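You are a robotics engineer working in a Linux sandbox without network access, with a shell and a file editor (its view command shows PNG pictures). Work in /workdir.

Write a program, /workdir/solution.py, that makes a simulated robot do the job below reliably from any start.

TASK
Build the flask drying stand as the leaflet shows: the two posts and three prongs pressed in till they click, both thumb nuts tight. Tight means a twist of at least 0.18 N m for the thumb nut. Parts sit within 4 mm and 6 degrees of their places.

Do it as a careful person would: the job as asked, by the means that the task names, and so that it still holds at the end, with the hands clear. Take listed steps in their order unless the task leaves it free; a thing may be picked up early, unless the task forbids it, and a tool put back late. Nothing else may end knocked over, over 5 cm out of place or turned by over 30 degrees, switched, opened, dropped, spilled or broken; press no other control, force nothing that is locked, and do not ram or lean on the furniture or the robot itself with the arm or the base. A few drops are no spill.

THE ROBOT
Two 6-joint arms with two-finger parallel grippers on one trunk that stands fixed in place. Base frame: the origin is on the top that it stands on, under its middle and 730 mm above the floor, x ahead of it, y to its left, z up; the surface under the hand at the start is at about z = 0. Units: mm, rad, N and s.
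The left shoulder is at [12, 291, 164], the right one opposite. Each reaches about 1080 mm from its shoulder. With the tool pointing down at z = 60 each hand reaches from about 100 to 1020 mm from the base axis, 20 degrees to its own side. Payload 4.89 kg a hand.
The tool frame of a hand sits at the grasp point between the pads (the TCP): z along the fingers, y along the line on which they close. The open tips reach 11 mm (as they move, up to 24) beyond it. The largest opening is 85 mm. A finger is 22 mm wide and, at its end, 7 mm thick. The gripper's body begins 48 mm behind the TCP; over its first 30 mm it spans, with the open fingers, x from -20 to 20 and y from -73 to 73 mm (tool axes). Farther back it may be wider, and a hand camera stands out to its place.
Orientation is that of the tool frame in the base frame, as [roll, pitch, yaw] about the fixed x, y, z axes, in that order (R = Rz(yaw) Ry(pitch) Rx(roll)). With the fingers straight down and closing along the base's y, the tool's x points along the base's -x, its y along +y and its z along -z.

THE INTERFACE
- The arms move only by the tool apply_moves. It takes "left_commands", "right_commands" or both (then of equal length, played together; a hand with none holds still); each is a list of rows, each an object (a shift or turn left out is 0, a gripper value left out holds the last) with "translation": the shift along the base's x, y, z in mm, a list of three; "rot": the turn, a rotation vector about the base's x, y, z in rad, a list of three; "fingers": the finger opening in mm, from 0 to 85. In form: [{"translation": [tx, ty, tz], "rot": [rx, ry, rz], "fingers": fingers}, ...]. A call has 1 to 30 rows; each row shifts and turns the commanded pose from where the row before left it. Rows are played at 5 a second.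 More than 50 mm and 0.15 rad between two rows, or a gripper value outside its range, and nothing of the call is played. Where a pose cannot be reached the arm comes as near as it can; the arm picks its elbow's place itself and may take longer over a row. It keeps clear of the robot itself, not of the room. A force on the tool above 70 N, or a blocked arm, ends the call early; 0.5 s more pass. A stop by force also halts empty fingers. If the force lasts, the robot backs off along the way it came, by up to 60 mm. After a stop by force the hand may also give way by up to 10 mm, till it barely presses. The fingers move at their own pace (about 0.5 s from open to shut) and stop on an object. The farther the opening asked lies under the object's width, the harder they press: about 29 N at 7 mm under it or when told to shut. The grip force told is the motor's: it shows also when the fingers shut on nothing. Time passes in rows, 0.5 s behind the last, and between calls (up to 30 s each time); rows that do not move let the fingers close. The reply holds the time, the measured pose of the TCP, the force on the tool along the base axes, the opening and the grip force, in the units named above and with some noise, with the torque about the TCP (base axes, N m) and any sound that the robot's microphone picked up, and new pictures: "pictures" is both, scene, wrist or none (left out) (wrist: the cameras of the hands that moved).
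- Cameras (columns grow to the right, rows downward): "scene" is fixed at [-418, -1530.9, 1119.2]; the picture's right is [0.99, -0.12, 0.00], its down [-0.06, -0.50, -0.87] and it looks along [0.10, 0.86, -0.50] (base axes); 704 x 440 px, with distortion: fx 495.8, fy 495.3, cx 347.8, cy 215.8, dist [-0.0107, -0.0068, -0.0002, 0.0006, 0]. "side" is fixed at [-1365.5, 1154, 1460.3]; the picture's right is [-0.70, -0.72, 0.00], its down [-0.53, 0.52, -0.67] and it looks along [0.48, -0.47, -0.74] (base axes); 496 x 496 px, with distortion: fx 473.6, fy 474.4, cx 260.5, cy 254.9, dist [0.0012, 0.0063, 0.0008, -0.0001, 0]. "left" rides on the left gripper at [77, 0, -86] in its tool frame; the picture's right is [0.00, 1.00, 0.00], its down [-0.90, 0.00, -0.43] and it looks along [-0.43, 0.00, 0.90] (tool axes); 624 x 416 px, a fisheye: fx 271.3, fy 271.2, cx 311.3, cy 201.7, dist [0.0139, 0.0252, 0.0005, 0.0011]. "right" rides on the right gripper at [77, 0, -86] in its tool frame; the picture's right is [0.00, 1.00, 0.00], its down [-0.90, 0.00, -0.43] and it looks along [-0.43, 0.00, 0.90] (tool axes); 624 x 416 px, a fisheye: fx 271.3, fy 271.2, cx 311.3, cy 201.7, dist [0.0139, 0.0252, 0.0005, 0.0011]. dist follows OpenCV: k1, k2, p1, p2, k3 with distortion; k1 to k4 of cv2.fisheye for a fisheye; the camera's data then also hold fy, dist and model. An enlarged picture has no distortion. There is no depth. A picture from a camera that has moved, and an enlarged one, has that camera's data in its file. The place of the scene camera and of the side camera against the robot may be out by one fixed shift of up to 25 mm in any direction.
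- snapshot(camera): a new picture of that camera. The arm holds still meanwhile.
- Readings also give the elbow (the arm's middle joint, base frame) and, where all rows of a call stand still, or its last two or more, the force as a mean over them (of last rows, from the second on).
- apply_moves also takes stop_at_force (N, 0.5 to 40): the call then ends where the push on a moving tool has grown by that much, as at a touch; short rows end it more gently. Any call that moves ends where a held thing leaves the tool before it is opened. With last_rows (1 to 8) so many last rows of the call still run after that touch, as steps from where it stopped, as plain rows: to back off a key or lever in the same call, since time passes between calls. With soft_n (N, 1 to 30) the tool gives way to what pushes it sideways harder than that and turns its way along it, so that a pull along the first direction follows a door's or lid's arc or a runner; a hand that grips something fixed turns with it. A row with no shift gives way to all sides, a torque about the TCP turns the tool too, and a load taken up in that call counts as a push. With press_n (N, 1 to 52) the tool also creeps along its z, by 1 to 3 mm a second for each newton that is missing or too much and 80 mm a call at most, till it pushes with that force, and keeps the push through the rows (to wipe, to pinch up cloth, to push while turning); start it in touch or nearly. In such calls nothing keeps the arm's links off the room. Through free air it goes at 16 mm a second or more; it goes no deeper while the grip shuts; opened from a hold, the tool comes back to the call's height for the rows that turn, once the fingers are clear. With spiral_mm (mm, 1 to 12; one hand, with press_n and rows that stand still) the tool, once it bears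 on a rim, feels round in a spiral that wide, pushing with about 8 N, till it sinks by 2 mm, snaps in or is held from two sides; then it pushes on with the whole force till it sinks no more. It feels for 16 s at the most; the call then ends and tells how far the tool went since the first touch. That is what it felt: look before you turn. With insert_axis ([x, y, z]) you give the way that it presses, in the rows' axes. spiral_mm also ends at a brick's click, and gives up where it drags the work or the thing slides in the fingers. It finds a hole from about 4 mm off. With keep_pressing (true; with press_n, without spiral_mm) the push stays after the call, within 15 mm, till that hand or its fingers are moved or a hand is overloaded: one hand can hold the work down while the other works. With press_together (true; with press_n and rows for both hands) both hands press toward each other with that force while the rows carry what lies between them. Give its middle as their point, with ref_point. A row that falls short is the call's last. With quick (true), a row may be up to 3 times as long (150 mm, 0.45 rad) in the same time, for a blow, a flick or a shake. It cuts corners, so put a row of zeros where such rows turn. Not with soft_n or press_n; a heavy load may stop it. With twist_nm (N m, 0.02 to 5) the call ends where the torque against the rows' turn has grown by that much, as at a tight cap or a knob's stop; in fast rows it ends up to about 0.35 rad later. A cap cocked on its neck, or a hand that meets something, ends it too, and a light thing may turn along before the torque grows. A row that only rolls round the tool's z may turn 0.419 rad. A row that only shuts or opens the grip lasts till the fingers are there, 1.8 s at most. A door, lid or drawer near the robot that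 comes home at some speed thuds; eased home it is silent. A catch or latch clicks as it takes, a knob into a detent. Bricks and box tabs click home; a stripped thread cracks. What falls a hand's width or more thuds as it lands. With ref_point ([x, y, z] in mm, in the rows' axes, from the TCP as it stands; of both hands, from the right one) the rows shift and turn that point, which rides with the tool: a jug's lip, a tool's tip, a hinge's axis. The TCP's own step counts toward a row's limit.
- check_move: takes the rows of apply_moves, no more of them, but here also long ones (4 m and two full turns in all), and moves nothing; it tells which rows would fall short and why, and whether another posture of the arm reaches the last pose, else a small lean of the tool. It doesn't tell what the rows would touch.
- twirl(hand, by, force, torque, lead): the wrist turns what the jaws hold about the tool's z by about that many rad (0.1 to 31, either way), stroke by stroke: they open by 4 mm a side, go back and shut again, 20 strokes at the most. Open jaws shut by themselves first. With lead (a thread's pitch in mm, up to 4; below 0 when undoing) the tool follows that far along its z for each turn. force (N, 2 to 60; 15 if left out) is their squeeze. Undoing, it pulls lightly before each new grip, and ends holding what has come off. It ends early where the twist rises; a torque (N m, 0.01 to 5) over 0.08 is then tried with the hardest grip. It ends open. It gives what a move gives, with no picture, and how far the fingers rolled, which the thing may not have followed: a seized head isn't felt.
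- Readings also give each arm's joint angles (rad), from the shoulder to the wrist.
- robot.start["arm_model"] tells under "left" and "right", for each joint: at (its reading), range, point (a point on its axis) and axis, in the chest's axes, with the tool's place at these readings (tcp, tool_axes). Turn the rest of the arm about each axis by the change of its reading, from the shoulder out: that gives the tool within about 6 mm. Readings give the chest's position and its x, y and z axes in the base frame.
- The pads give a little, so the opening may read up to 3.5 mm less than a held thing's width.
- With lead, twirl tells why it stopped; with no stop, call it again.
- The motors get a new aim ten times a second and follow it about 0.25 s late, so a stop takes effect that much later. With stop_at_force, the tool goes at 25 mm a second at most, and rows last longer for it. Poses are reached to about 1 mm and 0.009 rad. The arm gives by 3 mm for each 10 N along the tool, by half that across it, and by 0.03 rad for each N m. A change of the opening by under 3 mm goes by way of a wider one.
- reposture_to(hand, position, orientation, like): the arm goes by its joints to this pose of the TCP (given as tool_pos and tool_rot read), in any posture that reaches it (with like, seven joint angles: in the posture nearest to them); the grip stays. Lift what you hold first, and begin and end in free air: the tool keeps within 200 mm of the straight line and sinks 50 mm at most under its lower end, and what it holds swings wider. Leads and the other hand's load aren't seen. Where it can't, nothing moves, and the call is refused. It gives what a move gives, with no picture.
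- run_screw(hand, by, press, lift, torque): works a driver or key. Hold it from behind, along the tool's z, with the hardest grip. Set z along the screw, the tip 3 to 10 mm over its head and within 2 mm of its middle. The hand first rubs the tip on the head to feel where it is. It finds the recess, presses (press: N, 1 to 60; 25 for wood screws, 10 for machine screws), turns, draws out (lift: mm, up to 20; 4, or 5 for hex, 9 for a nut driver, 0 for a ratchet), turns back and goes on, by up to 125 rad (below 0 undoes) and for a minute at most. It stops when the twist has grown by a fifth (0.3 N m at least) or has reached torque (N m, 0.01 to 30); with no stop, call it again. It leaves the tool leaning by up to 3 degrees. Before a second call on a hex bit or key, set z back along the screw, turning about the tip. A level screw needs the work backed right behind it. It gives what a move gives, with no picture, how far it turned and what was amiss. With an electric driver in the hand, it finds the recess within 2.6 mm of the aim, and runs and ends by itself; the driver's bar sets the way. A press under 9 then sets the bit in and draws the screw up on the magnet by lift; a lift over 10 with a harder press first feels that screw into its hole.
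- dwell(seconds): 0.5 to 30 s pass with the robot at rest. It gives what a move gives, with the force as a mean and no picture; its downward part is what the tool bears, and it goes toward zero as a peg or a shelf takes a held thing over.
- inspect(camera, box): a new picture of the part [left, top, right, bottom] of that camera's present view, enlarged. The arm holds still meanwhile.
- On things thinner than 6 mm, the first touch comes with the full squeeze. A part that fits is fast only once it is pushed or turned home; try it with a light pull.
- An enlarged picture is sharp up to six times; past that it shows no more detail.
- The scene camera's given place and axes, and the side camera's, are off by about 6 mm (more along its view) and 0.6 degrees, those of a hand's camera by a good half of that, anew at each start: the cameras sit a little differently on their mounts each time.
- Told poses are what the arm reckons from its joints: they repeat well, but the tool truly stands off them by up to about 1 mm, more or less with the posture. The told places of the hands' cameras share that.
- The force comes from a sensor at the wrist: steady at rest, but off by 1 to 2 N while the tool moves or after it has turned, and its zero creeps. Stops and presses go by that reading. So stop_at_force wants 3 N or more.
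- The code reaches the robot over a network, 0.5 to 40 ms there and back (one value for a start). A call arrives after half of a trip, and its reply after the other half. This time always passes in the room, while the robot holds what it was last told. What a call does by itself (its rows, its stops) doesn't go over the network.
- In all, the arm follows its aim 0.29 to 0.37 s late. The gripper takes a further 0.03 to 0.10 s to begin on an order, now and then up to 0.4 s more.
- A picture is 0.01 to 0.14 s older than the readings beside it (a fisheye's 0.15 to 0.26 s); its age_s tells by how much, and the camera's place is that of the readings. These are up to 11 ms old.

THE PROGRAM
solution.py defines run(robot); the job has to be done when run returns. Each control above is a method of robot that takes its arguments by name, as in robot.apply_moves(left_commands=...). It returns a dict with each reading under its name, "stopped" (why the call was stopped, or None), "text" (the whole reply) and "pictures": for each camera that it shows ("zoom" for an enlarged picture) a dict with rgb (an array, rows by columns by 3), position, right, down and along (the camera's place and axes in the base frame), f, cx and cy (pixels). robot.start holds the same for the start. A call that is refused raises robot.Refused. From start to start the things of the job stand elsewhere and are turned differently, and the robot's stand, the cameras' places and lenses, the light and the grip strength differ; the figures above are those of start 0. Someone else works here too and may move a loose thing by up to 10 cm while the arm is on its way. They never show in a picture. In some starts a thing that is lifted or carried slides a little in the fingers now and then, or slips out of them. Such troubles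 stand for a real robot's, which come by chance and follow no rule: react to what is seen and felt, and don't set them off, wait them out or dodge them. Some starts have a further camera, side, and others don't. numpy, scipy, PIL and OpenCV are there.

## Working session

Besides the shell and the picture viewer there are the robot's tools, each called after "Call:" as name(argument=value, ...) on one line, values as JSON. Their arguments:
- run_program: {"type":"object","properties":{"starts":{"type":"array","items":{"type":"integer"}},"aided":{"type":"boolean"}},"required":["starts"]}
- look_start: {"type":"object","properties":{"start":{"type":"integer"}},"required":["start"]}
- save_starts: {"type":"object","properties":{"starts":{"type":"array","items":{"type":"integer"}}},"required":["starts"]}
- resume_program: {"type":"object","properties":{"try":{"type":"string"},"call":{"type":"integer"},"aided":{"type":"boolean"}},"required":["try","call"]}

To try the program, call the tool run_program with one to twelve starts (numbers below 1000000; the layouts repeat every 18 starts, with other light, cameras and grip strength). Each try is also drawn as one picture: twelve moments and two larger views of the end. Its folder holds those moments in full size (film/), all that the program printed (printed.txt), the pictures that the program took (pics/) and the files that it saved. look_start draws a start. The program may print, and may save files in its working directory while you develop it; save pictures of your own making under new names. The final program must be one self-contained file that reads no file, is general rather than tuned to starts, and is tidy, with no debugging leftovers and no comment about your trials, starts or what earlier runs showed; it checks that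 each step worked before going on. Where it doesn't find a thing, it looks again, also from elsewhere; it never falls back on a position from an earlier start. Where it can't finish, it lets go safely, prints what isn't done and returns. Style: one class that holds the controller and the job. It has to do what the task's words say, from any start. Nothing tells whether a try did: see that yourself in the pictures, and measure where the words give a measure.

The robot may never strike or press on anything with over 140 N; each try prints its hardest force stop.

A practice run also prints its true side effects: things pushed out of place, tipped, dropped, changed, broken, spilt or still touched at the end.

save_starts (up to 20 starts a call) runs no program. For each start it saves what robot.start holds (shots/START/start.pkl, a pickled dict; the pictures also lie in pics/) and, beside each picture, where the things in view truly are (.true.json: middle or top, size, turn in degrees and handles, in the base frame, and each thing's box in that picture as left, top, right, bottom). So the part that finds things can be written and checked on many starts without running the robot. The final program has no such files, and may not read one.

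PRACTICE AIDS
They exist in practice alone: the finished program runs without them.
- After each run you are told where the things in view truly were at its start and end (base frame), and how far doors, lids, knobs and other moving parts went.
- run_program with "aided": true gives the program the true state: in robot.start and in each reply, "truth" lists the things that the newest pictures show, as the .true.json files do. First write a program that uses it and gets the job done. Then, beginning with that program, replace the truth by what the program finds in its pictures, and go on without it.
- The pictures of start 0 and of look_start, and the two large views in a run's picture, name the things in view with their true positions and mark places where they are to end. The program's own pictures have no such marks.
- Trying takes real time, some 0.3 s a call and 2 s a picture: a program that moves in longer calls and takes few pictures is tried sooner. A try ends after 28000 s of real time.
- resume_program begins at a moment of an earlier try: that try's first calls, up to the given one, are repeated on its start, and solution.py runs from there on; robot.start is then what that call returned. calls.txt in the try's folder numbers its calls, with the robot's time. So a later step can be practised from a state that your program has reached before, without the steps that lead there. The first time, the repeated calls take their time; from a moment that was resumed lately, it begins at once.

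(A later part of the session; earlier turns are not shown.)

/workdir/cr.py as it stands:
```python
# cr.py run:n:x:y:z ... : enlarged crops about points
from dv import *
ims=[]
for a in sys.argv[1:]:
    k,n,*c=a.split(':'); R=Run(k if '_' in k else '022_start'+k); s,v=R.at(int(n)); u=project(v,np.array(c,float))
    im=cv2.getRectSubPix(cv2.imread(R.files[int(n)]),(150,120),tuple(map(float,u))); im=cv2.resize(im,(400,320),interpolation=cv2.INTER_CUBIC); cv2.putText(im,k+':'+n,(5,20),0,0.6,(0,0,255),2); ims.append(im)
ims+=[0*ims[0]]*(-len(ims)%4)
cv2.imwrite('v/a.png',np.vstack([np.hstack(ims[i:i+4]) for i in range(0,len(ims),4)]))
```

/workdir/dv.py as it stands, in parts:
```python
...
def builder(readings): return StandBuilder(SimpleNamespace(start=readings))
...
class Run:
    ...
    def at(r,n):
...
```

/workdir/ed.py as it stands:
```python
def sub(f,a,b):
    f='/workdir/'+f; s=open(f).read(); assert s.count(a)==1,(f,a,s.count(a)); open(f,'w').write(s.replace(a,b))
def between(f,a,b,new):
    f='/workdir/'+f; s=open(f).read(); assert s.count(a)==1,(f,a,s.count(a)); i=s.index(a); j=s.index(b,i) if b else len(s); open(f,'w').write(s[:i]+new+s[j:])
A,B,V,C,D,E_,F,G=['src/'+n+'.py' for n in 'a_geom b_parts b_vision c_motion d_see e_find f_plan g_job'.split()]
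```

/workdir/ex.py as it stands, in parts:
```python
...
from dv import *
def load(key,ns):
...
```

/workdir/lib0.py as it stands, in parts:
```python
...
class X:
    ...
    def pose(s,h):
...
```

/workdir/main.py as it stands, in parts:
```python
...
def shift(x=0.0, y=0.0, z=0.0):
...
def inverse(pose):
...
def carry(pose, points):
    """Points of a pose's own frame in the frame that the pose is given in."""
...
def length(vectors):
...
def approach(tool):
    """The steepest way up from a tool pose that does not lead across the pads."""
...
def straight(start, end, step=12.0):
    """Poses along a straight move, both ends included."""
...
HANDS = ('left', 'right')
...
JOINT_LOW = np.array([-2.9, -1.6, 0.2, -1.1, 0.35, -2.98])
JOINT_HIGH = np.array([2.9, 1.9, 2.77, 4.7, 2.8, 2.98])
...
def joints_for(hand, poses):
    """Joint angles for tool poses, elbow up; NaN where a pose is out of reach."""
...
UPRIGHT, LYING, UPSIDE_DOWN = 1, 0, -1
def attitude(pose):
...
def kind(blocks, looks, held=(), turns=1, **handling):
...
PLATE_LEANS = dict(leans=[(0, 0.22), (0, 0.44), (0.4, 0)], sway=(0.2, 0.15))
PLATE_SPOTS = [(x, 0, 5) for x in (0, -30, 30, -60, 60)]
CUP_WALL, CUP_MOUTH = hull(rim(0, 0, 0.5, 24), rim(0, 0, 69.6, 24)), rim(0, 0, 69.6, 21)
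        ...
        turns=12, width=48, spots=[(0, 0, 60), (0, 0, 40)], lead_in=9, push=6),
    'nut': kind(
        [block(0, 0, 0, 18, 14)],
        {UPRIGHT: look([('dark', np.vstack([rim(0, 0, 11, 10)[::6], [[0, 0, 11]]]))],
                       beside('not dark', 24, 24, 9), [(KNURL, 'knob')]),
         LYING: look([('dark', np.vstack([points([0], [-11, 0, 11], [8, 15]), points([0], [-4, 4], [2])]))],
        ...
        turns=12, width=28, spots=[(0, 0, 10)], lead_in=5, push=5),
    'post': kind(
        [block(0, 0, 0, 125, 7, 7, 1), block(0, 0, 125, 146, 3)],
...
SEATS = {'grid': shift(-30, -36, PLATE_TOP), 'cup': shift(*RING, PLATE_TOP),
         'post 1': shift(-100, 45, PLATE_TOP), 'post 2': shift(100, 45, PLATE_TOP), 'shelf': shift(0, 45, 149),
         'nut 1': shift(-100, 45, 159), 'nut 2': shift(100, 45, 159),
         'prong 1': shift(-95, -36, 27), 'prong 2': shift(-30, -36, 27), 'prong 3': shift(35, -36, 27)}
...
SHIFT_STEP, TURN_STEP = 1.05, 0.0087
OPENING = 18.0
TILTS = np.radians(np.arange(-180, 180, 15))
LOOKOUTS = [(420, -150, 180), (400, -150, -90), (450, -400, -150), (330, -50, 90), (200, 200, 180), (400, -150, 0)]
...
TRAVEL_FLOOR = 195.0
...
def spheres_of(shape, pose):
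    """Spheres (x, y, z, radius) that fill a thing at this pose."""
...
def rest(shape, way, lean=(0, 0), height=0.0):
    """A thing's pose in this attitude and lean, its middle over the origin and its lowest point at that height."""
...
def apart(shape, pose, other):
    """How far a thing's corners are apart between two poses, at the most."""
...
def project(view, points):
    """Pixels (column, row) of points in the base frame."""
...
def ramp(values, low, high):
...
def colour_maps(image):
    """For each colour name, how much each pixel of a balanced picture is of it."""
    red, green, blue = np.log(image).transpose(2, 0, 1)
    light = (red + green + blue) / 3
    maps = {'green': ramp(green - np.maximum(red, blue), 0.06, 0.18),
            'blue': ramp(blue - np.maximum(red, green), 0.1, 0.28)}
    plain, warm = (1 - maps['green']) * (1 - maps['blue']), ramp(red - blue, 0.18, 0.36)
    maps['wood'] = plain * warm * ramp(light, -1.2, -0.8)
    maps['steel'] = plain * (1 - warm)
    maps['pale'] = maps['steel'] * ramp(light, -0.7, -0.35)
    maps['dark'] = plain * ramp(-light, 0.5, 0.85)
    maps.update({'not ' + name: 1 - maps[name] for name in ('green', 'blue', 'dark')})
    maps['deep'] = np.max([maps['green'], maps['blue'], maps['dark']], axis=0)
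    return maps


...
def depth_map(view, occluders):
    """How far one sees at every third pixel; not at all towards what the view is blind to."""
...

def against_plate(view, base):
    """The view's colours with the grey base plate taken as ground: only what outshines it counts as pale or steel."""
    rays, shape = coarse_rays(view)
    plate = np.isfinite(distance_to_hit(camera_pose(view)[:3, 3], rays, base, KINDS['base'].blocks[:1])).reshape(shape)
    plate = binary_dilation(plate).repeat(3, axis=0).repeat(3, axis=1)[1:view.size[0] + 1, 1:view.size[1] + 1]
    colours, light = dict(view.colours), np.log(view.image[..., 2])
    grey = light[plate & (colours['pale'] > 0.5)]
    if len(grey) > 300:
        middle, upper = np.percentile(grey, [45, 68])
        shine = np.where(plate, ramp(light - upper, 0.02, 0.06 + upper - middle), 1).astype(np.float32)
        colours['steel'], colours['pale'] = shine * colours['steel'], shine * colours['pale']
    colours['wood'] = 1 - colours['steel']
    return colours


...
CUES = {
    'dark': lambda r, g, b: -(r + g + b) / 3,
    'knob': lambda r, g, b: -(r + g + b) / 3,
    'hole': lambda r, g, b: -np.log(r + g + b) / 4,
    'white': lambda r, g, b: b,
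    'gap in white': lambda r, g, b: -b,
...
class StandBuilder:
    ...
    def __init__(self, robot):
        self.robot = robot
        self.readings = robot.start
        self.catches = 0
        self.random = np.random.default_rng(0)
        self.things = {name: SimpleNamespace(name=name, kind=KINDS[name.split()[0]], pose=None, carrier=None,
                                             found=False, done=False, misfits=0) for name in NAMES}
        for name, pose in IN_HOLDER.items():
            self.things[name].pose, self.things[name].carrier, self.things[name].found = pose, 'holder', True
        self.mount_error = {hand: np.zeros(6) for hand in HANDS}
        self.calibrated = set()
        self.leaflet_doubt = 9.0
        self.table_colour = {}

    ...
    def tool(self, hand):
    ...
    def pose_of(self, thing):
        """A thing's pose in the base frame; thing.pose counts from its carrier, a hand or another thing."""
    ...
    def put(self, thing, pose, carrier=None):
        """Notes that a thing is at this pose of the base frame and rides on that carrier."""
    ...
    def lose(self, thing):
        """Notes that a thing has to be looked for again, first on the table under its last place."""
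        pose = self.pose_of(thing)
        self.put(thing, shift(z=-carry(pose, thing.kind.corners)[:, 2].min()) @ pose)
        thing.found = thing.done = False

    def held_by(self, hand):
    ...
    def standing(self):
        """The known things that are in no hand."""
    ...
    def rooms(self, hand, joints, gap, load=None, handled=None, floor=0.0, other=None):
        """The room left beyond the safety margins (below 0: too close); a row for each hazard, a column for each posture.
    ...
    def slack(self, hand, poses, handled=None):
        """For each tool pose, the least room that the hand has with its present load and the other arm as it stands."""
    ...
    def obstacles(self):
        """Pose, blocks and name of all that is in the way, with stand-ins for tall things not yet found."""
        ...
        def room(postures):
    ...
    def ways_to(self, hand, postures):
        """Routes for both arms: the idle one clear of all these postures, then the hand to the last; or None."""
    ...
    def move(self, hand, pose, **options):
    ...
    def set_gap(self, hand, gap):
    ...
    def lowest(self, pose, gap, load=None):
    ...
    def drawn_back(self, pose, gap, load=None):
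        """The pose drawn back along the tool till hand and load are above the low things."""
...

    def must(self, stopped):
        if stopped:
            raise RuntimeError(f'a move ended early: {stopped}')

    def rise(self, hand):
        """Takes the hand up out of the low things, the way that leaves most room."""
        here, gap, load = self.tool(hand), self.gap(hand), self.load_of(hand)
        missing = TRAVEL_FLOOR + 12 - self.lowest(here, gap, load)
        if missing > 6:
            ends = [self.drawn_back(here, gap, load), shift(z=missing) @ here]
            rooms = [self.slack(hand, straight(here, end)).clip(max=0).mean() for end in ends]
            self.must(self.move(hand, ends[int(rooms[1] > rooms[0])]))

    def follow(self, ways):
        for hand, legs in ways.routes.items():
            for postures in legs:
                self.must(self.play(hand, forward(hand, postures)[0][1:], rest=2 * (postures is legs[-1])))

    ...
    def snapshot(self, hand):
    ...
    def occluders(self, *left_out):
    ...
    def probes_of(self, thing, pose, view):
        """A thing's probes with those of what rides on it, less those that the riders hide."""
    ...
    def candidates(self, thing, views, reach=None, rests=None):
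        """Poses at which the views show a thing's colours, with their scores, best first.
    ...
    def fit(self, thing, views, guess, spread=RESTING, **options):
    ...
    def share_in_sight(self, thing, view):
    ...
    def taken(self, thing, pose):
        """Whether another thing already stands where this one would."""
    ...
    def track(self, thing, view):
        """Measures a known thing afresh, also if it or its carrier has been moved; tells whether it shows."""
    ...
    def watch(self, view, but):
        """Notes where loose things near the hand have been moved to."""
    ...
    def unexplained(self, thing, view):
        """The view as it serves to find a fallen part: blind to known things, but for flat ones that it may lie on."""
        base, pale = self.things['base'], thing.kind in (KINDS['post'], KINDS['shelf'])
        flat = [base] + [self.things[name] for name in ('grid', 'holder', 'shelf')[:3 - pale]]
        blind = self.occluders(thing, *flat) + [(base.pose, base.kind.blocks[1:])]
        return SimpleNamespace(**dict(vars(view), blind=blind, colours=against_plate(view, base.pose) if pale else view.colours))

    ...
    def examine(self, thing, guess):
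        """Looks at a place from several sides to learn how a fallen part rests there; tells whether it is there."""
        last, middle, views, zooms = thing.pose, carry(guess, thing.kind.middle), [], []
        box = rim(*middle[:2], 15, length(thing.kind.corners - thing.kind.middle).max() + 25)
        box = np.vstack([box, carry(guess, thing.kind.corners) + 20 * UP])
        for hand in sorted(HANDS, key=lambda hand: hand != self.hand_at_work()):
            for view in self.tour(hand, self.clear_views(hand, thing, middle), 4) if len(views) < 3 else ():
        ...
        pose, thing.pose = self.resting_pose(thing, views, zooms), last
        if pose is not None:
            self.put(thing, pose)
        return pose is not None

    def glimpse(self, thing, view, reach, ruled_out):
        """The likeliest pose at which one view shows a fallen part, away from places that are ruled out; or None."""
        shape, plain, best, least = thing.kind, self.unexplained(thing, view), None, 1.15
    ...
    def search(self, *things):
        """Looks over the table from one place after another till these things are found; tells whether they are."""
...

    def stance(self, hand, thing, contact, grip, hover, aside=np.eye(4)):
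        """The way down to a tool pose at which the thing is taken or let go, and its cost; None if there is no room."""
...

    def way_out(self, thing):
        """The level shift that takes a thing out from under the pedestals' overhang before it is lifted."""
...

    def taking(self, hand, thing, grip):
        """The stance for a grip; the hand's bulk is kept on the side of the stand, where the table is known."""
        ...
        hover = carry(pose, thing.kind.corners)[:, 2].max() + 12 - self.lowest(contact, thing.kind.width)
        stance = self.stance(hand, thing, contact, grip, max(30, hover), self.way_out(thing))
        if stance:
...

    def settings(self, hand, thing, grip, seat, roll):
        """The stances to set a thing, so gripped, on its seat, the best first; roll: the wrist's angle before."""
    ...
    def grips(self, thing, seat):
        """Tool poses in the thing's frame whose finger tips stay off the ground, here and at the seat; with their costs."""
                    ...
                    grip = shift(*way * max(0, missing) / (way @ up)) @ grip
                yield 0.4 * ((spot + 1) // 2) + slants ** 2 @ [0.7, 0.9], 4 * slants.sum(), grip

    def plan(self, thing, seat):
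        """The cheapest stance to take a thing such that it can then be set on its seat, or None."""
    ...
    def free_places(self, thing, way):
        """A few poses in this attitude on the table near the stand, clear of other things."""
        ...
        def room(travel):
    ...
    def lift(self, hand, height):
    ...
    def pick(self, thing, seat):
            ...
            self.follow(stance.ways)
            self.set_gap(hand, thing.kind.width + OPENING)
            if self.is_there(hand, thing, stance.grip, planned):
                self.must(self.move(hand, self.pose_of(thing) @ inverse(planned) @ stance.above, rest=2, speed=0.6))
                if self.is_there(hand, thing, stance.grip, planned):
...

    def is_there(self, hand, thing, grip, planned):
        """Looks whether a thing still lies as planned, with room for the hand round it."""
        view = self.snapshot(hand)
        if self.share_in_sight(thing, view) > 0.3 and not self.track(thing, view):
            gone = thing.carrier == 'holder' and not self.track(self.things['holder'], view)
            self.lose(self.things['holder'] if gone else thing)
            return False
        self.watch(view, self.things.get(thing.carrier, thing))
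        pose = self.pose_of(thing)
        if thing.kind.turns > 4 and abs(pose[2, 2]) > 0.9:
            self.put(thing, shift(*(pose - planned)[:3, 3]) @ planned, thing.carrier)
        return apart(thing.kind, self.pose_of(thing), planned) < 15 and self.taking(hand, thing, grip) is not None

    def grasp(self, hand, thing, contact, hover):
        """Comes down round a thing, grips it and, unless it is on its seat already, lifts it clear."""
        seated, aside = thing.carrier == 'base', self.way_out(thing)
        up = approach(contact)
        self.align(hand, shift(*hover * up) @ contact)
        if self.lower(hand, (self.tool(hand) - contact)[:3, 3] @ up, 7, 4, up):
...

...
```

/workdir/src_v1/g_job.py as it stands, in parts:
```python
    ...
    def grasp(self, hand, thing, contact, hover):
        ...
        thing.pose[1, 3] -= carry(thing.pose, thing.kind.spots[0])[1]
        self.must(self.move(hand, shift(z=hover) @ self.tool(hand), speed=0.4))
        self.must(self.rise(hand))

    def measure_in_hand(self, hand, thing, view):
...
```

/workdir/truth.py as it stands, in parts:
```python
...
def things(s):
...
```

View /workdir/v/a.png

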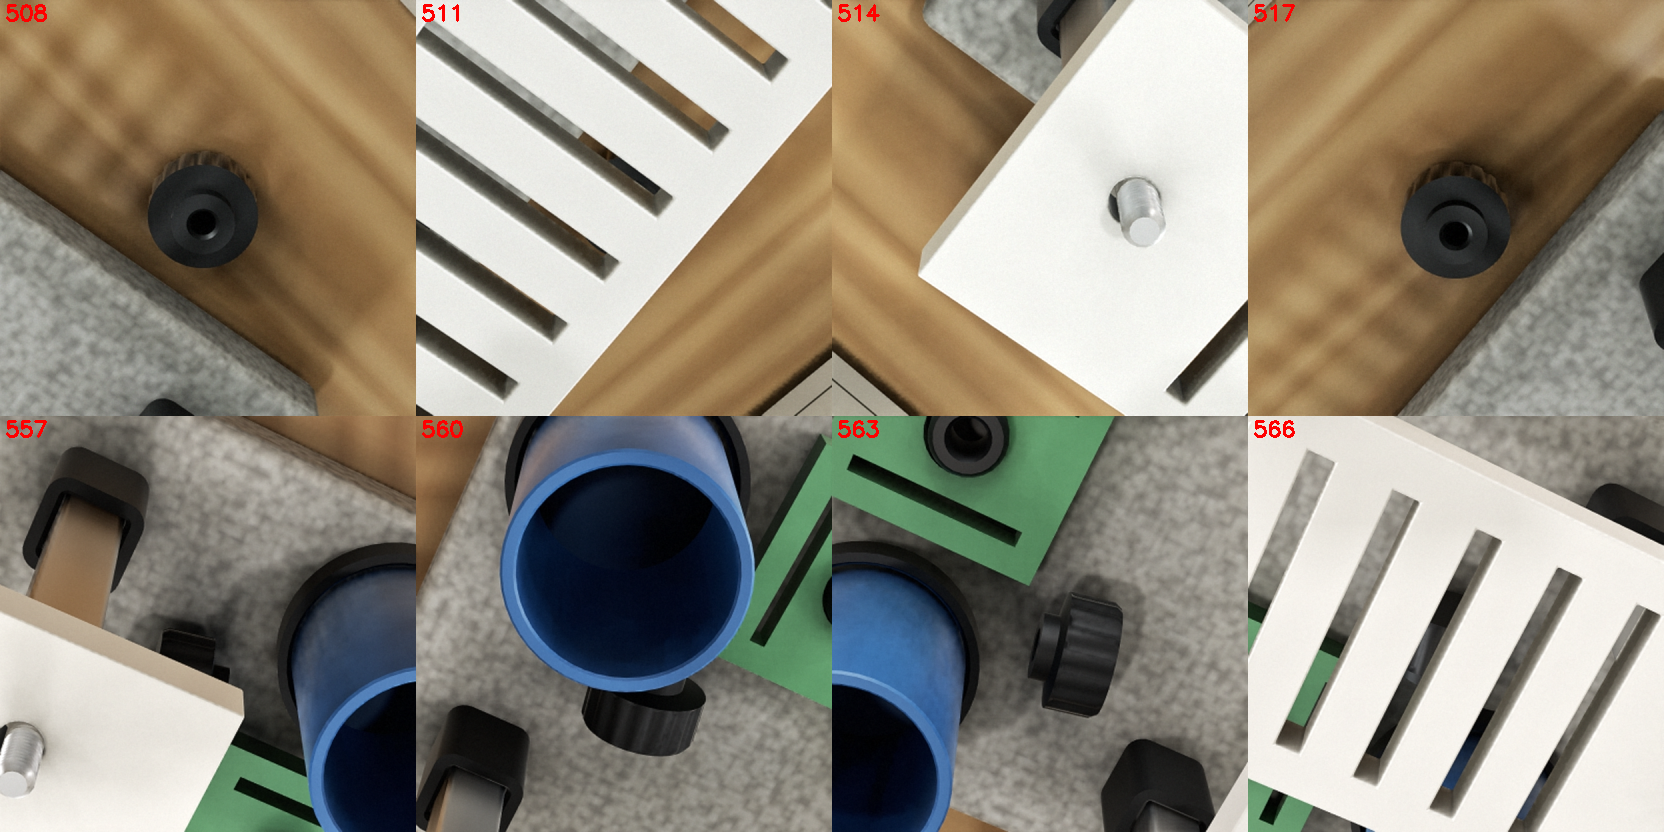

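```bash
cd /workdir; python3 ex.py 022_start72 "nut 2" 457 -7 507 516 | sort -t e -k3 -r | awk 'NR<=4 || /^\[|None|^\(/'
cat > nq.py <<'E'
# quality of single-view refits of loose nuts under different cues
from dv import *
data=[]
for key,name,ns in (('023_start78','nut 2',[397,400,415,439,443]),('023_start84','nut 1',None),('022_start67','nut 1',None),('022_start72','nut 1',None),('022_start72','nut 2',None),('022_start76','nut 1',None),('022_start69','nut 1',None),('022_start73','nut 1',None),('020_start56','nut 2',None),('023_start79','nut 1',None),('023_start80','nut 1',None),('023_start85','nut 2',None)):
    R=Run(key); L=open(R.dir+'/log.txt').read().split('\n')
    if ns is None:
        ns=[int(re.search(r'#(\d+)',L[i+2]).group(1)) for i,l in enumerate(L[:-3]) if '> track '+name in l and 'inspect' in L[i+2]]+[int(re.search(r'#(\d+)',L[i+1]).group(1)) for i,l in enumerate(L[:-3]) if '> track '+name in l and 'inspect' in L[i+1]]
    for n in ns[:8]: data.append((key,name,n,*R.at(n)))
cues={'dark':lambda r,g,b:-(r+g+b)/3,'red':lambda r,g,b:-r,'logred':lambda r,g,b:-0.4*np.log(r+0.1),'mix':lambda r,g,b:-(r+g+b)/4+1.2*(b-r)/(r+g+b+0.4)}
for key,name,n,s,v in data:
    out=[]; th=s.things[name]
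    for c,f in cues.items():
        CUES['knob']=f; fit=s.fit(th,[v],th.pose); out.append('%s %.2f/%.1f'%(c,fit.quality,length((fit.pose-th.pose)[:3,3])))
    print(key[4:],name,n,attitude(th.pose),*out)
E
python3 nq.py
```

```text
guess [456. -39.  38.] t90 [-0.7  0.7] -> [456.5 -38.7  37.3] t90 q0.06 s0.66 e-0.74 
guess [453. -43.  26.] t90 [-0.5 -0.9] -> [450.4 -43.1  22.6] t90 q0.05 s0.64 e-0.74 
guess [460. -37.  52.] t90 [-0.6  0.8] -> [460.2 -36.5  46.6] t90 q0.06 s0.65 e-0.73 
guess [460. -28.  33.] t180 [0. 0.] -> [462.1 -28.7  36.8] t180 q0.03 s0.67 e-0.72 
[([205.0, -104.0, 14.0], 90), ([457.0, -5.0, 9.0], 180)]
None
start78 nut 2 397 0 dark 0.92/0.2 red 0.97/0.2 logred 0.92/0.1 mix 0.96/0.1
start78 nut 2 400 0 dark 0.98/0.2 red 0.98/0.2 logred 0.99/0.2 mix 0.98/0.2
start78 nut 2 415 0 dark 0.74/2.8 red 0.76/2.8 logred 0.85/2.9 mix 0.92/2.8
start78 nut 2 439 0 dark 0.72/0.2 red 0.77/0.2 logred 0.87/0.2 mix 0.90/0.2
start78 nut 2 443 0 dark 0.68/0.6 red 0.82/0.3 logred 0.71/0.6 mix 0.82/0.6
start84 nut 1 345 1 dark 0.97/0.5 red 0.98/0.5 logred 0.96/0.5 mix 0.97/0.5
start84 nut 1 348 1 dark 0.89/0.3 red 0.93/0.4 logred 0.97/0.5 mix 0.97/0.5
start84 nut 1 403 -1 dark 0.77/0.5 red 0.78/0.6 logred 0.73/0.6 mix 0.76/0.5
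start84 nut 1 406 -1 dark 0.68/0.5 red 0.69/0.5 logred 0.68/0.6 mix 0.69/0.5
start84 nut 1 424 0 dark 0.85/5.3 red 0.87/5.3 logred 0.84/5.3 mix 0.87/5.3
start84 nut 1 445 0 dark 0.84/1.2 red 0.87/1.2 logred 0.83/1.2 mix 0.87/1.2
start84 nut 1 448 0 dark 0.77/0.7 red 0.85/0.5 logred 0.76/0.6 mix 0.84/0.6
start84 nut 1 473 0 dark 0.87/0.9 red 0.91/0.9 logred 0.85/1.0 mix 0.91/1.0
start67 nut 1 474 1 dark 1.00/2.3 red 1.00/2.3 logred 0.99/2.2 mix 1.00/2.2
start67 nut 1 477 1 dark 0.97/0.6 red 0.98/0.8 logred 0.98/0.9 mix 0.99/0.9
start72 nut 1 237 1 dark 0.99/1.2 red 0.99/1.2 logred 0.99/1.1 mix 0.99/1.2
start72 nut 1 240 1 dark 0.89/0.3 red 0.95/0.3 logred 0.95/0.5 mix 0.98/0.5
start72 nut 1 336 -1 dark 0.71/0.6 red 0.70/0.6 logred 0.74/0.7 mix 0.75/0.6
start72 nut 1 339 -1 dark 0.58/1.3 red 0.64/0.9 logred 0.67/0.7 mix 0.65/0.9
start72 nut 1 369 -1 dark 0.59/0.2 red 0.58/0.1 logred 0.63/0.2 mix 0.59/0.2
start72 nut 1 372 -1 dark 0.91/1.2 red 0.91/1.1 logred 0.90/0.4 mix 0.90/0.6
start72 nut 1 391 0 dark 0.18/1.9 red 0.18/2.0 logred 0.15/0.6 mix 0.38/6.2
start72 nut 1 395 0 dark 1.00/0.4 red 1.00/0.4 logred 1.00/0.5 mix 1.00/0.5
start72 nut 2 489 1 dark 0.97/0.8 red 0.98/0.8 logred 0.97/0.8 mix 0.98/0.8
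start72 nut 2 492 1 dark 0.91/0.2 red 0.94/0.2 logred 0.91/0.3 mix 0.95/0.3
start76 nut 1 325 1 dark 0.97/0.3 red 0.98/0.3 logred 0.97/0.3 mix 0.97/0.2
start76 nut 1 328 1 dark 0.91/0.3 red 0.96/0.3 logred 0.90/0.3 mix 0.97/0.3
start69 nut 1 397 1 dark 0.98/0.6 red 0.98/0.6 logred 0.96/0.6 mix 0.98/0.6
start69 nut 1 400 1 dark 0.88/0.8 red 0.92/0.7 logred 0.92/0.5 mix 0.99/0.5
start69 nut 1 427 1 dark 1.00/0.3 red 1.00/0.3 logred 1.00/0.2 mix 0.99/0.3
start69 nut 1 430 1 dark 0.97/0.2 red 1.00/0.2 logred 0.97/0.3 mix 1.00/0.3
start73 nut 1 328 1 dark 1.00/0.8 red 0.98/0.8 logred 0.97/0.8 mix 0.98/0.8
start73 nut 1 331 1 dark 0.00/0.0 red 0.00/0.0 logred 0.00/0.0 mix 0.00/0.0
start73 nut 1 339 1 dark 0.99/3.9 red 0.98/3.9 logred 0.97/4.0 mix 0.97/4.0
start73 nut 1 342 1 dark 0.94/0.2 red 0.96/0.2 logred 0.97/0.4 mix 0.97/0.3
start73 nut 1 369 -1 dark 0.81/1.5 red 0.86/1.4 logred 0.70/0.9 mix 0.72/1.0
start73 nut 1 372 -1 dark 0.77/1.2 red 0.81/1.2 logred 0.80/1.2 mix 0.82/1.2
start73 nut 1 388 0 dark 0.96/1.2 red 0.98/1.2 logred 0.99/1.3 mix 0.99/1.2
start73 nut 1 391 0 dark 0.98/0.3 red 0.98/0.4 logred 0.96/0.3 mix 0.98/0.3
start56 nut 2 287 1 dark 0.99/0.4 red 0.97/0.4 logred 0.97/0.5 mix 0.99/0.5
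start56 nut 2 290 1 dark 0.55/0.6 red 0.53/0.6 logred 0.59/0.6 mix 0.53/0.6
start56 nut 2 316 1 dark 0.99/0.4 red 1.00/0.3 logred 0.99/0.4 mix 1.00/0.4
start56 nut 2 319 1 dark 0.50/0.8 red 0.48/0.8 logred 0.52/0.9 mix 0.50/0.8
start56 nut 2 343 1 dark 0.98/0.5 red 1.00/0.4 logred 0.99/0.5 mix 0.99/0.5
start56 nut 2 346 1 dark 0.50/0.5 red 0.51/0.6 logred 0.56/0.6 mix 0.51/0.6
start56 nut 2 370 1 dark 0.99/0.1 red 1.00/0.0 logred 0.99/0.1 mix 0.98/0.1
start56 nut 2 373 1 dark 0.52/0.6 red 0.50/0.6 logred 0.57/0.6 mix 0.52/0.6
start79 nut 1 231 1 dark 0.99/1.2 red 0.99/1.1 logred 1.00/1.2 mix 0.99/1.2
start79 nut 1 234 1 dark 0.88/0.1 red 0.98/0.2 logred 0.97/0.3 mix 0.97/0.2
start80 nut 1 218 1 dark 0.97/1.3 red 0.97/1.4 logred 0.97/1.4 mix 0.97/1.4
start80 nut 1 221 1 dark 0.96/0.3 red 0.97/0.4 logred 0.95/0.5 mix 0.96/0.5
start85 nut 2 292 1 dark 1.00/0.8 red 0.99/0.9 logred 0.98/0.9 mix 0.99/0.9
start85 nut 2 295 1 dark 0.00/0.0 red 0.00/0.0 logred 0.00/0.0 mix 0.00/0.0
start85 nut 2 306 1 dark 0.93/1.7 red 0.95/1.6 logred 0.92/1.6 mix 0.94/1.6
start85 nut 2 309 1 dark 0.88/0.2 red 0.94/0.2 logred 0.93/0.3 mix 0.96/0.3
```

```bash
cd /workdir; python3 - <<'E'
from ed import *
sub(V,"    'knob': lambda r, g, b: -(r + g + b) / 3,\n","    'knob': lambda r, g, b: 1.2 * (b - r) / (r + g + b + 0.4) - (r + g + b) / 4,\n")
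E
cat > dbg.py <<'E'
from ex import *
R,s,views,zooms=load('022_start72',[507,516]); th=s.things['nut 2']; th.pose=shift(457,-7)
print([(t.name,carry(s.pose_of(t),t.kind.middle).round()) for t in s.standing()])
P=shift(457,-5)@rest(th.kind,-1)
for v in views:
    u=s.unexplained(th,v); d=depth_map(u,s.occluders(th))
    for col,sp in s.probes_of(th,P,v):
        px=project(v,sp).astype(np.float32); print(col,cv2.remap(v.colours[col],px[None],None,cv2.INTER_LINEAR)[0],cv2.remap(d,px[None]/3,None,cv2.INTER_NEAREST)[0])
print([(round(a,2),carry(b,th.kind.middle).round()) for a,b in s.candidates(th,[s.unexplained(th,v) for v in views],45,[rest(th.kind,-1)])], s.taken(th,P))
E
python3 dbg.py; python3 zn.py 020_start56 "nut 2" 287 290
```

```text
[('leaflet', array([623., -38., 133.])), ('base', array([349.,  51.,  27.])), ('holder', array([ 400., -283.,    9.])), ('grid', array([309.,  76.,  30.])), ('shelf', array([394.,  57., 155.])), ('cup', array([327., -50.,  60.])), ('nut 1', array([ 206., -105.,   14.])), ('nut 2', array([457.,  -7.,   9.])), ('post 1', array([380., 156.,  98.])), ('post 2', array([408., -42.,  97.])), ('prong 1', array([ 400., -283.,   70.])), ('prong 2', array([ 411., -332.,   70.])), ('prong 3', array([ 422., -381.,   70.]))]
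dark [1. 1. 1. 1. 1. 1. 1. 1. 1.] [inf inf inf inf inf inf inf inf inf]
not dark [0.56 1.   0.   0.74 0.   0.4  1.   0.85 0.93 0.46 0.12 0.02] [   inf    inf    inf    inf    inf    inf    inf    inf    inf 360.35 365.09 368.79]
dark [1. 1. 1. 1. 1. 1. 1. 1. 1.] [inf inf inf inf inf inf inf inf inf]
not dark [0.71 1.   0.   1.   0.   0.77 1.   1.   1.   0.98 0.32 0.  ] [   inf    inf    inf    inf    inf    inf    inf    inf    inf 359.74 365.58    inf]
[(0.75, array([445., -50.,   9.])), (0.68, array([460., -10.,   9.])), (0.65, array([457., -31.,   9.]))] False
```

View /workdir/v/a.png

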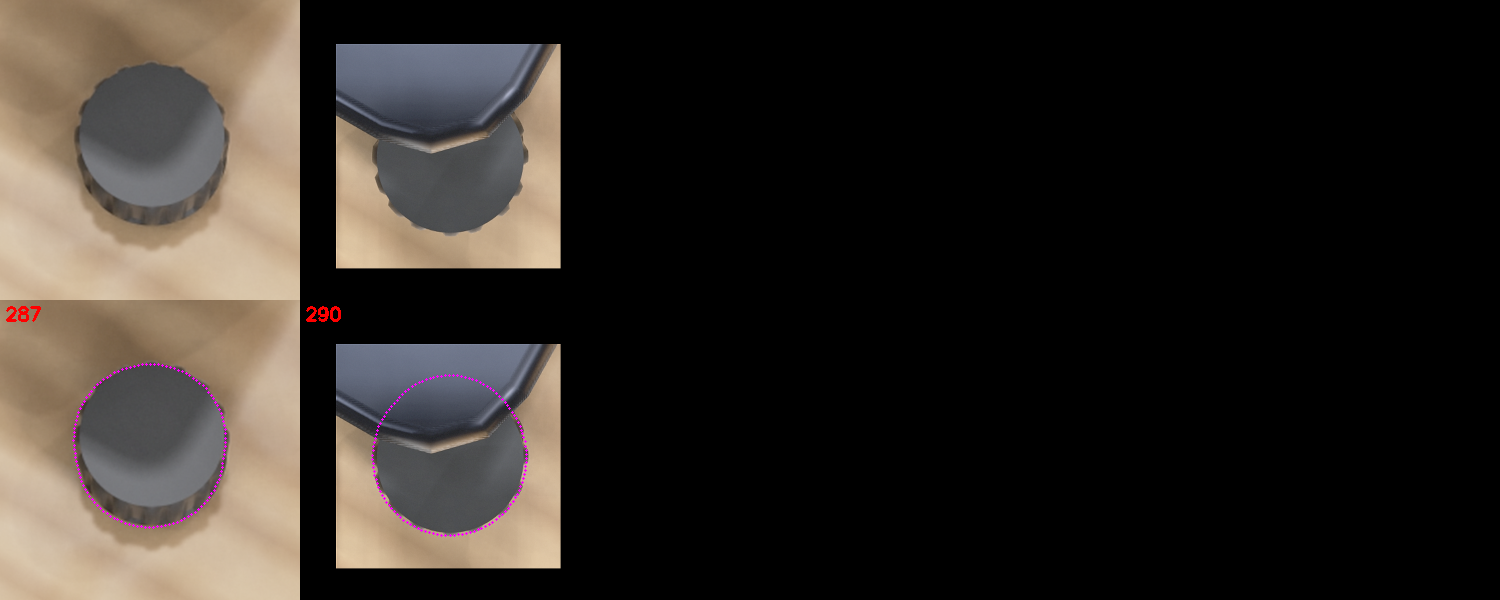

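```bash
cd /workdir; cp -r src src_v5; python3 - <<'E'
from ed import *
import re
s=open('/workdir/'+B).read(); i=s.index("    'nut': kind("); j=s.index("    'post': kind(")
s=s[:i]+s[i:j].replace("'dark'","'black'").replace("'not dark'","'not black'")+s[j:]; open('/workdir/'+B,'w').write(s)
sub(V,"""    maps.update({'not ' + name: 1 - maps[name] for name in ('green', 'blue', 'dark')})""","""    maps['black'] = plain * ramp(-light, 0.45, 0.8) * ramp(blue - red, -0.65, -0.4)
    maps.update({'not ' + name: 1 - maps[name] for name in ('green', 'blue', 'black')})""")
E
grep -n "not dark" src/*; python3 dbg.py | tail -5; cat gl.py
```

```text
black [1. 1. 1. 1. 1. 1. 1. 1. 1.] [inf inf inf inf inf inf inf inf inf]
not black [1.   1.   1.   1.   1.   0.77 1.   1.   1.   0.32 0.03 0.25] [   inf    inf    inf    inf    inf    inf    inf    inf    inf 360.35 365.09 368.79]
black [1. 1. 1. 1. 1. 1. 1. 1. 1.] [inf inf inf inf inf inf inf inf inf]
not black [1.   1.   1.   1.   1.   0.88 1.   1.   1.   0.91 0.18 0.06] [   inf    inf    inf    inf    inf    inf    inf    inf    inf 359.74 365.58    inf]
[(0.95, array([452.,  -6.,   9.])), (0.56, array([469.,  -8.,   9.])), (0.53, array([455., -25.,   9.]))] False
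# gl.py part : replay the first glimpses after each loss
from dv import *
def cases(runs):
    for d in sorted(sum((glob.glob('runs/%s_start*'%r) for r in runs),[])):
        n=0; cnt=0; snap=0
        for l in open(d+'/log.txt'):
            m=re.match(r' *#(\d+) snapshot',l)
            if m: snap=int(m.group(1))
            if '> lose' in l: cnt=0
            m=re.match(r' *> glimpse (.*)',l)
            if m:
                cnt+=1
                if cnt<=2: yield d[5:],m.group(1).strip(),snap
def target(R,s,th,n):
    others=[carry(s.pose_of(o),o.kind.middle) for o in s.things.values() if o.kind is th.kind and o is not th and s.known(o)]
    for m in sorted(k for k in R.states if k>=n and R.states[k]['control']=='snapshot')[:5]:
        c=[t for t in R.states[m]['truth'] if t['name']==TN[th.name.split()[0]] and all(length(o-t['centre'])>12 for o in others)]
        if c: return c[0]
if __name__=='__main__':
  R=None
  for i,(key,name,n) in enumerate(cases(sys.argv[2].split(','))):
    if int(key[-2:])%2!=int(sys.argv[1]) or (len(sys.argv)>3 and name.split()[0] not in sys.argv[3].split(',')): continue
    if R is None or not R.dir.endswith(key): R=Run(key)
    s,v=R.at(n); th=s.things[name]; th.found=False; t=target(R,s,th,n); t0=time.time()
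    g=s.glimpse(th,v,330,[]); c=None if g is None else carry(g,th.kind.middle)
    if t is None: print(key[-2:],name,n,'??',c); continue
    vis=in_sight(v,np.array([t['centre']]),s.occluders(th))[0]
    ok=c is not None and length((c-t['centre'])[:2])<35
    print('ok ' if ok else 'BAD' if vis else 'hid',key[-2:],name,n,'true',t['centre'],t['tilt'],'got',c if c is None else (c.round(),attitude(g)),'%.0fs'%(time.time()-t0),flush=True)
```

```bash
cd /workdir; python3 - <<'E'
from ed import *
sub(V,'''def against_plate(view, base):
    """The view's colours with the grey base plate taken as ground: only what outshines it counts as pale or steel."""''','''def against_plate(view, base, bare):
    """The view's colours with the grey base plate taken as ground: only what outshines it counts as pale or steel.

    bare: the share of the plate that is sure to be uncovered.
    """''')
sub(V,"np.percentile(grey, [45, 68])","np.percentile(grey, [45 * bare, 68 * bare])")
sub(E_,"""        return SimpleNamespace(**dict(vars(view), blind=blind, colours=against_plate(view, base.pose) if pale else view.colours))""",
"""        colours = against_plate(view, base.pose, 0.58 if thing.name == 'shelf' else 1.0) if pale else view.colours
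        return SimpleNamespace(**dict(vars(view), blind=blind, colours=colours))""")
E
(python3 gl.py 0 022,020 > /tmp/gl0.txt 2>&1 & python3 gl.py 1 022,020 > /tmp/gl1.txt 2>&1 &) ; sleep 3
python3 - <<'E'
from ed import *
sub(B,"PLATE_SPOTS = [(x, 0, 5) for x in (0, -30, 30, -60, 60)]","PLATE_SPOTS = [(x, 0, 5) for x in (0, -15, 15, -30, 30, -45, 45, -60, 60, -75, 75)]")
sub(B,"OPENING = 18.0\nTILTS = np.radians(np.arange(-180, 180, 15))","OPENING, NARROW_OPENING = 18.0, 8.0\nTILTS = np.radians(np.arange(-180, 180, 7.5))")
sub(C,"""    def must(self, stopped):""",'''    def ways_up(self, pose, gap, load):
        """The poses above the low things that are reached along the tool and straight up."""
        drawn = self.drawn_back(pose, gap, load)
        return [drawn] + [shift(z=(drawn - pose)[2, 3]) @ pose] * (pose[2, 2] > -0.999)

    def must(self, stopped):''')
between(C,"        missing = TRAVEL_FLOOR + 12 - self.lowest(here, gap, load)","    def follow(","""        if self.lowest(here, gap, load) < TRAVEL_FLOOR + 6:
            ends = self.ways_up(here, gap, load)
            self.must(self.move(hand, max(ends, key=lambda end: self.slack(hand, straight(here, end)).clip(max=0).mean())))

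""")
between(F,"    def stance(self","    def way_out(",'''    def stance(self, hand, thing, contact, grip, hover, aside=np.eye(4), openings=(OPENING,)):
        """The way down to a tool pose at which the thing is taken or let go, and its cost; None if there is no room."""
        load, above = spheres_of(thing.kind, inverse(grip)), shift(*hover * approach(contact)) @ contact
        low = joints_for(hand, straight(contact, above, 20))
        gap = next((gap for gap in np.add(thing.kind.width, openings)
                    if self.rooms(hand, low, gap, handled=thing.name).min() >= 0), None)
        for top in self.ways_up(aside @ above, thing.kind.width, load) if gap else ():
            high = joints_for(hand, straight(aside @ above, top, 30))
            if self.rooms(hand, high, gap, load, handled=thing.name).min() >= 0:
                postures = np.vstack([low, high])
                cramped = np.maximum(0, 0.3 - np.minimum(postures - JOINT_LOW, JOINT_HIGH - postures).min(axis=0)).sum()
                cost = 4 * np.arccos(np.clip(-contact[2, 2], -1, 1)) + 2 * cramped + 0.3 * (thing.kind.width + OPENING - gap)
                return SimpleNamespace(hand=hand, contact=contact, hover=hover, above=above, postures=postures, grip=grip,
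                                       gap=gap, cost=cost)
        return None

''')
sub(F,"max(30, hover), self.way_out(thing))","max(30, hover), self.way_out(thing), (OPENING, NARROW_OPENING))")
sub(F,"yield 0.4 * ((spot + 1) // 2) +","yield length(np.subtract(shape.spots[spot], shape.spots[0])).clip(max=80) / 70 +")
sub(G,"""            self.set_gap(hand, thing.kind.width + OPENING)
            if self.is_there(""","""            self.set_gap(hand, stance.gap)
            if self.is_there(""")
sub(G,"""        seated, aside = thing.carrier == 'base', self.way_out(thing)
        up = approach(contact)
""","""        seated, aside = thing.carrier == 'base', self.way_out(thing)
        up, gap = approach(contact), self.gap(hand)
""")
sub(G,"""            self.set_gap(hand, thing.kind.width + OPENING)
            self.lift(hand, hover)
""","""            self.set_gap(hand, gap)
            self.lift(hand, hover)
""")
E
grep -n "\.top\b" src/*.py *.py | grep -v main.py | head
```

```text
(no output)
```

```bash
cd /workdir; python3 - <<'E'
from ed import *
sub(F,"yield length(np.subtract(shape.spots[spot], shape.spots[0])).clip(max=80) / 70 +","yield 0.3 * (spot > 0) + length(np.subtract(shape.spots[spot], shape.spots[0])) / 120 +")
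between(G,"    def is_there(self","    def grasp(",'''    def is_there(self, hand, thing, grip, planned):
        """Looks whether a thing still lies as planned, with room for the hand round it."""
        view = self.snapshot(hand)
        if self.share_in_sight(thing, view) > 0.3 and not self.track(thing, view) and not thing.confirmed:
            gone = thing.carrier == 'holder' and not self.track(self.things['holder'], view)
            self.lose(self.things['holder'] if gone else thing)
            return False
        self.watch(view, self.things.get(thing.carrier, thing))
        pose = self.pose_of(thing)
        if thing.kind.turns > 4 and abs(pose[2, 2]) > 0.9:
            self.put(thing, shift(*(pose - planned)[:3, 3]) @ planned, thing.carrier)
        stance = apart(thing.kind, self.pose_of(thing), planned) < 15 and self.taking(hand, thing, grip)
        if stance and stance.gap < self.gap(hand) - 4:
            self.set_gap(hand, stance.gap)
        return bool(stance)

''')
sub(C,"found=False, done=False, misfits=0)","found=False, confirmed=False, done=False, misfits=0)")
sub(C,"        thing.found = thing.done = False\n","        thing.found = thing.confirmed = thing.done = False\n")
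sub(E_,"""        if pose is not None:
            self.put(thing, pose)
        return pose is not None

    def glimpse""","""        if pose is not None:
            thing.confirmed = length((carry(pose, thing.kind.middle) - carry(last, thing.kind.middle))[:2]) < 3
            self.put(thing, pose)
        return pose is not None

    def glimpse""")
sub(E_,'''to learn how a fallen part rests there; tells whether it is there."""''','''to learn how a fallen part rests there; tells whether it is there.

        A part that turns out to be just where it was missed counts as confirmed: one poor view no longer unsettles it.
        """''')
sub(G,"""        up, gap = approach(contact), self.gap(hand)
""","""        up, gap, thing.confirmed = approach(contact), self.gap(hand), False
""")
E
cat > dbg.py <<'E'
from dv import *
R=Run('023_start89')
m=pickle.load(open(R.dir+'/marks.pkl','rb')); k=sorted(m)[-1]; st=m[k]; print(k)
s=builder(st['readings'])
for k,t in s.things.items(): (t.pose,t.carrier),(t.found,t.done)=st['things'][k],st['flags'][k]
s.leaflet_doubt=1; th=s.things['shelf']; B=s.things['base'].pose
for goal in [B@SEATS['shelf']]+s.free_places(th,UPRIGHT)[:2]:
    t=time.time(); p=s.plan(th,goal); print(p and (p.hand,p.grip[:3,3],p.gap,p.cost,p.contact[:3,2]),time.time()-t)
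for n in (265,268,271):
    s,v=R.at(n); th=s.things['shelf']; g=s.glimpse(th,v,330,[]); print(None if g is None else carry(g,th.kind.middle))
E
python3 dbg.py; cat /tmp/gl?.txt | grep -v "^ok"; cat /tmp/gl?.txt | wc -l
```

```text
348
BAD 58 post 1 130 true [411.0, -191.0, 81.0] 19 got (array([ 424., -228.,   97.]), 1) 2s
BAD 64 prong 3 544 true [313.0, 94.0, 91.0] 0 got None 2s
BAD 64 prong 3 547 true [313.0, 94.0, 91.0] 0 got None 2s
BAD 66 post 1 196 true [263.0, 99.0, 31.0] 90 got (array([259., 138.,  42.]), 0) 2s
hid 66 prong 2 1409 true [285.0, -243.0, 70.0] 0 got None 2s
hid 67 nut 1 488 true [361.0, 13.0, 38.0] 90 got (array([659., 438.,  14.]), 0) 1s
hid 69 prong 3 768 true [457.0, -287.0, 70.0] 12 got (array([350.,  45.,  63.]), 1) 2s
42Traceback (most recent call last):
  File "/workdir/dbg.py", line 8, in <module>
    t=time.time(); p=s.plan(th,goal); print(p and (p.hand,p.grip[:3,3],p.gap,p.cost,p.contact[:3,2]),time.time()-t)
                     ~~~~~~^^^^^^^^^
  File "/workdir/main.py", line 1441, in plan
    taking = self.taking(hand, thing, grip)
  File "/workdir/main.py", line 1394, in taking
    stance = self.stance(hand, thing, contact, grip, max(30, hover), self.way_out(thing), (OPENING, NARROW_OPENING))
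  File "/workdir/main.py", line 1371, in stance
    for top in self.ways_up(aside @ above, thing.kind.width, load) if gap else ():
               ~~~~~~~~~~~~^^^^^^^^^^^^^^^^^^^^^^^^^^^^^^^^^^^^^^^
  File "/workdir/main.py", line 958, in ways_up
    return [drawn] + [shift(z=(drawn - pose)[2, 3]) @ pose] * (pose[2, 2] > -0.999)
                     ~~~~~~~~~~~~~~~~~~~~~~~~~~~~~~~~~~~~~~~^~~~~~~~~~~~~~~~~~~~~~~
TypeError: can't multiply sequence by non-int of type 'numpy.bool'
```

```bash
cd /workdir; python3 - <<'E'
from ed import *
sub(C,"        return [drawn] + [shift(z=(drawn - pose)[2, 3]) @ pose] * (pose[2, 2] > -0.999)","        return [drawn] if pose[2, 2] < -0.999 else [drawn, shift(z=(drawn - pose)[2, 3]) @ pose]")
E
python3 dbg.py; sleep 100; cat /tmp/gl?.txt | grep -v "^ok"; cat /tmp/gl?.txt | wc -l
```

```text
348
None 4.845540761947632
None 4.749391317367554
None 4.6988255977630615
[334.79  79.16  29.  ]
[335.32  77.5   39.51]
[337.2   79.12  39.51]
BAD 58 post 1 130 true [411.0, -191.0, 81.0] 19 got (array([ 424., -228.,   97.]), 1) 2s
BAD 64 prong 3 544 true [313.0, 94.0, 91.0] 0 got None 2s
BAD 64 prong 3 547 true [313.0, 94.0, 91.0] 0 got None 2s
BAD 66 post 1 196 true [263.0, 99.0, 31.0] 90 got (array([259., 138.,  42.]), 0) 2s
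hid 66 prong 2 1409 true [285.0, -243.0, 70.0] 0 got None 2s
BAD 68 prong 2 401 true [433.0, -149.0, 24.0] 106 got (array([342.,  36.,  42.]), 0) 3s
BAD 70 post 2 216 true [411.0, -380.0, 26.0] 90 got (array([ 423., -265.,   96.]), 1) 3s
BAD 70 prong 1 311 true [427.0, -356.0, 70.0] 0 got (array([373., -55.,  87.]), 1) 3s
hid 72 nut 1 252 true [394.0, -116.0, 9.0] 180 got (array([643., 410.,  38.]), 0) 1s
hid 67 nut 1 488 true [361.0, 13.0, 38.0] 90 got (array([659., 438.,  14.]), 0) 1s
hid 69 prong 3 768 true [457.0, -287.0, 70.0] 12 got (array([350.,  45.,  63.]), 1) 2s
73 prong 3 566 ?? [452.64 -47.99  19.13]
BAD 75 cup 112 true [429.0, 5.0, 24.0] 90 got None 2s
BAD 75 post 2 213 true [482.0, -92.0, 18.0] 102 got (array([ 618., -377.,   72.]), 1) 2s
BAD 77 cup 115 true [391.0, 2.0, 30.0] 100 got None 2s
BAD 77 post 1 177 true [316.0, -139.0, 78.0] 8 got (array([ 622., -443.,   18.]), 0) 2s
BAD 77 post 1 245 true [342.0, 33.0, 31.0] 90 got (array([362.,  62.,  46.]), 0) 2s
BAD 77 post 1 261 true [342.0, 33.0, 31.0] 90 got (array([363.,  61.,  31.]), 0) 2s
hid 77 post 2 645 true [342.0, 33.0, 31.0] 90 got (array([ 324., -199.,   73.]), 1) 2s
121
```

```bash
cd /workdir; cat > dbg2.py <<'E'
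exec(open('dbg.py').read().split('for goal')[0])
names=['housing','self1','self2','other','mast','floor']+[o[2] for o in s.obstacles()]
def why(r): return [(names[i],round(float(x),1)) for i,x in enumerate(r.min(axis=1)) if x<0][:4]
for off,sl,g in s.grips(th,B@SEATS['shelf']):
    c=th.pose@g
    for h in HANDS:
        hover=max(30,carry(th.pose,th.kind.corners)[:,2].max()+12-s.lowest(c,56)); ab=shift(*hover*approach(c))@c
        r=s.rooms(h,joints_for(h,straight(c,ab,20)),64,handled='shelf')
        if r.min()<0: continue
        load=spheres_of(th.kind,inverse(g))
        print(h[0],g[:3,3],round(sl,1),[why(s.rooms(h,joints_for(h,straight(ab,t,30)),64,load,handled='shelf')) for t in s.ways_up(ab,56,load)])
E
python3 dbg2.py | head -30
```

```text
348
r [-0.05  0.   27.05] 4.4 [[('post 1', -7.0), ('post 2', -7.0)], [('post 1', -3.8)]]
l [-15.05   0.    26.91] 3.4 [[('post 1', -7.0), ('post 2', -7.0)], [('post 1', -3.8)]]
r [-15.05   0.    26.91] 3.4 [[('post 1', -7.0), ('post 2', -7.0)], [('post 1', -3.8)]]
r [14.95  0.   26.97] 3.4 [[('post 1', -7.0), ('post 2', -7.0)], [('post 1', -3.8)]]
r [29.95  0.   26.5 ] 2.5 [[('post 1', -7.0), ('post 2', -7.0)], [('post 1', -3.9)]]
```

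```bash
cd /workdir; python3 - <<'E'
from ed import *
sub(F,"""        low = joints_for(hand, straight(contact, above, 20))
""","""        low, lifted = joints_for(hand, straight(contact, above, 20)), aside @ shift(z=hover) @ contact
""")
sub(F,"""self.ways_up(aside @ above, thing.kind.width, load) if gap else ():
            high = joints_for(hand, straight(aside @ above, top, 30))""","""self.ways_up(lifted, thing.kind.width, load) if gap else ():
            high = joints_for(hand, straight(lifted, top, 30))""")
sub(G,"""            self.lift(hand, hover)
            self.rise(hand)
""","""            self.must(self.move(hand, shift(z=hover) @ self.tool(hand), speed=0.4))
            self.rise(hand)
""")
E
python3 dbg.py; python3 cr.py 2>&1 | head -3; head -3 cr.py; cat gl2.py
```

```text
348
None 3.105297327041626
None 3.042417049407959
None 3.0192315578460693
[334.79  79.16  29.  ]
[335.32  77.5   39.51]
[337.2   79.12  39.51]
Traceback (most recent call last):
  File "/workdir/cr.py", line 7, in <module>
    ims+=[0*ims[0]]*(-len(ims)%4)
# cr.py run:n:x:y:z ... : enlarged crops about points
from dv import *
ims=[]
from dv import *
R=Run('022_start'+sys.argv[1]); s,v=R.at(int(sys.argv[3])); th=s.things[sys.argv[2]]; th.found=False
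print('last',carry(th.pose,th.kind.middle))
lf=s.loose_fit
def loud(t,v,g):
    f=lf(t,v,g); print('  guess',carry(g,t.kind.middle).round(),g[:3,2].round(1),'->',carry(f.pose,t.kind.middle).round(1),'q%.2f s%.2f'%(f.quality,f.seen)); return f
s.loose_fit=loud
c=s.candidates
def cand(*a):
    r=c(*a); print([(round(x[0],2),*carry(x[1],th.kind.middle).round().tolist()) for x in r[:7]]); return r
s.candidates=cand
s.glimpse(th,v,330,[])
```

```bash
cd /workdir; sed -i 's/straight(ab,t,30)),64,load,handled=.shelf.)) for t in s.ways_up(ab,56,load)/straight(shift(z=hover)@c,t,30)),64,load,handled="shelf")) for t in s.ways_up(shift(z=hover)@c,56,load)/' dbg2.py; cat >> dbg2.py <<'E'
        st=s.taking(h,th,g); print('   taking',st is not None,'settings',[len(s.settings(h,th,g,goal,0)) for goal in [B@SEATS['shelf']]+s.free_places(th,UPRIGHT)[:2]],'ways',st and s.ways_to(h,st.postures) is not None)
E
python3 dbg2.py
```

```text
348
r [-0.05  0.   27.05] 4.4 [[('cup', -5.0), ('post 1', -7.0), ('post 2', -7.0)], [('cup', -0.1)]]
   taking False settings [2, 1, 1] ways None
l [-15.05   0.    26.91] 3.4 [[('cup', -1.8), ('post 1', -7.0), ('post 2', -7.0)], [('cup', -0.1)]]
   taking False settings [1, 0, 2] ways None
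r [-15.05   0.    26.91] 3.4 [[('cup', -1.8), ('post 1', -7.0), ('post 2', -7.0)], [('cup', -0.1)]]
   taking False settings [2, 2, 2] ways None
r [14.95  0.   26.97] 3.4 [[('cup', -1.8), ('post 1', -7.0), ('post 2', -7.0)], [('cup', -0.1)]]
   taking False settings [2, 1, 2] ways None
r [29.95  0.   26.5 ] 2.5 [[('cup', -0.1), ('post 1', -7.0), ('post 2', -7.0)], [('cup', -0.1)]]
   taking False settings [2, 2, 2] ways None
```

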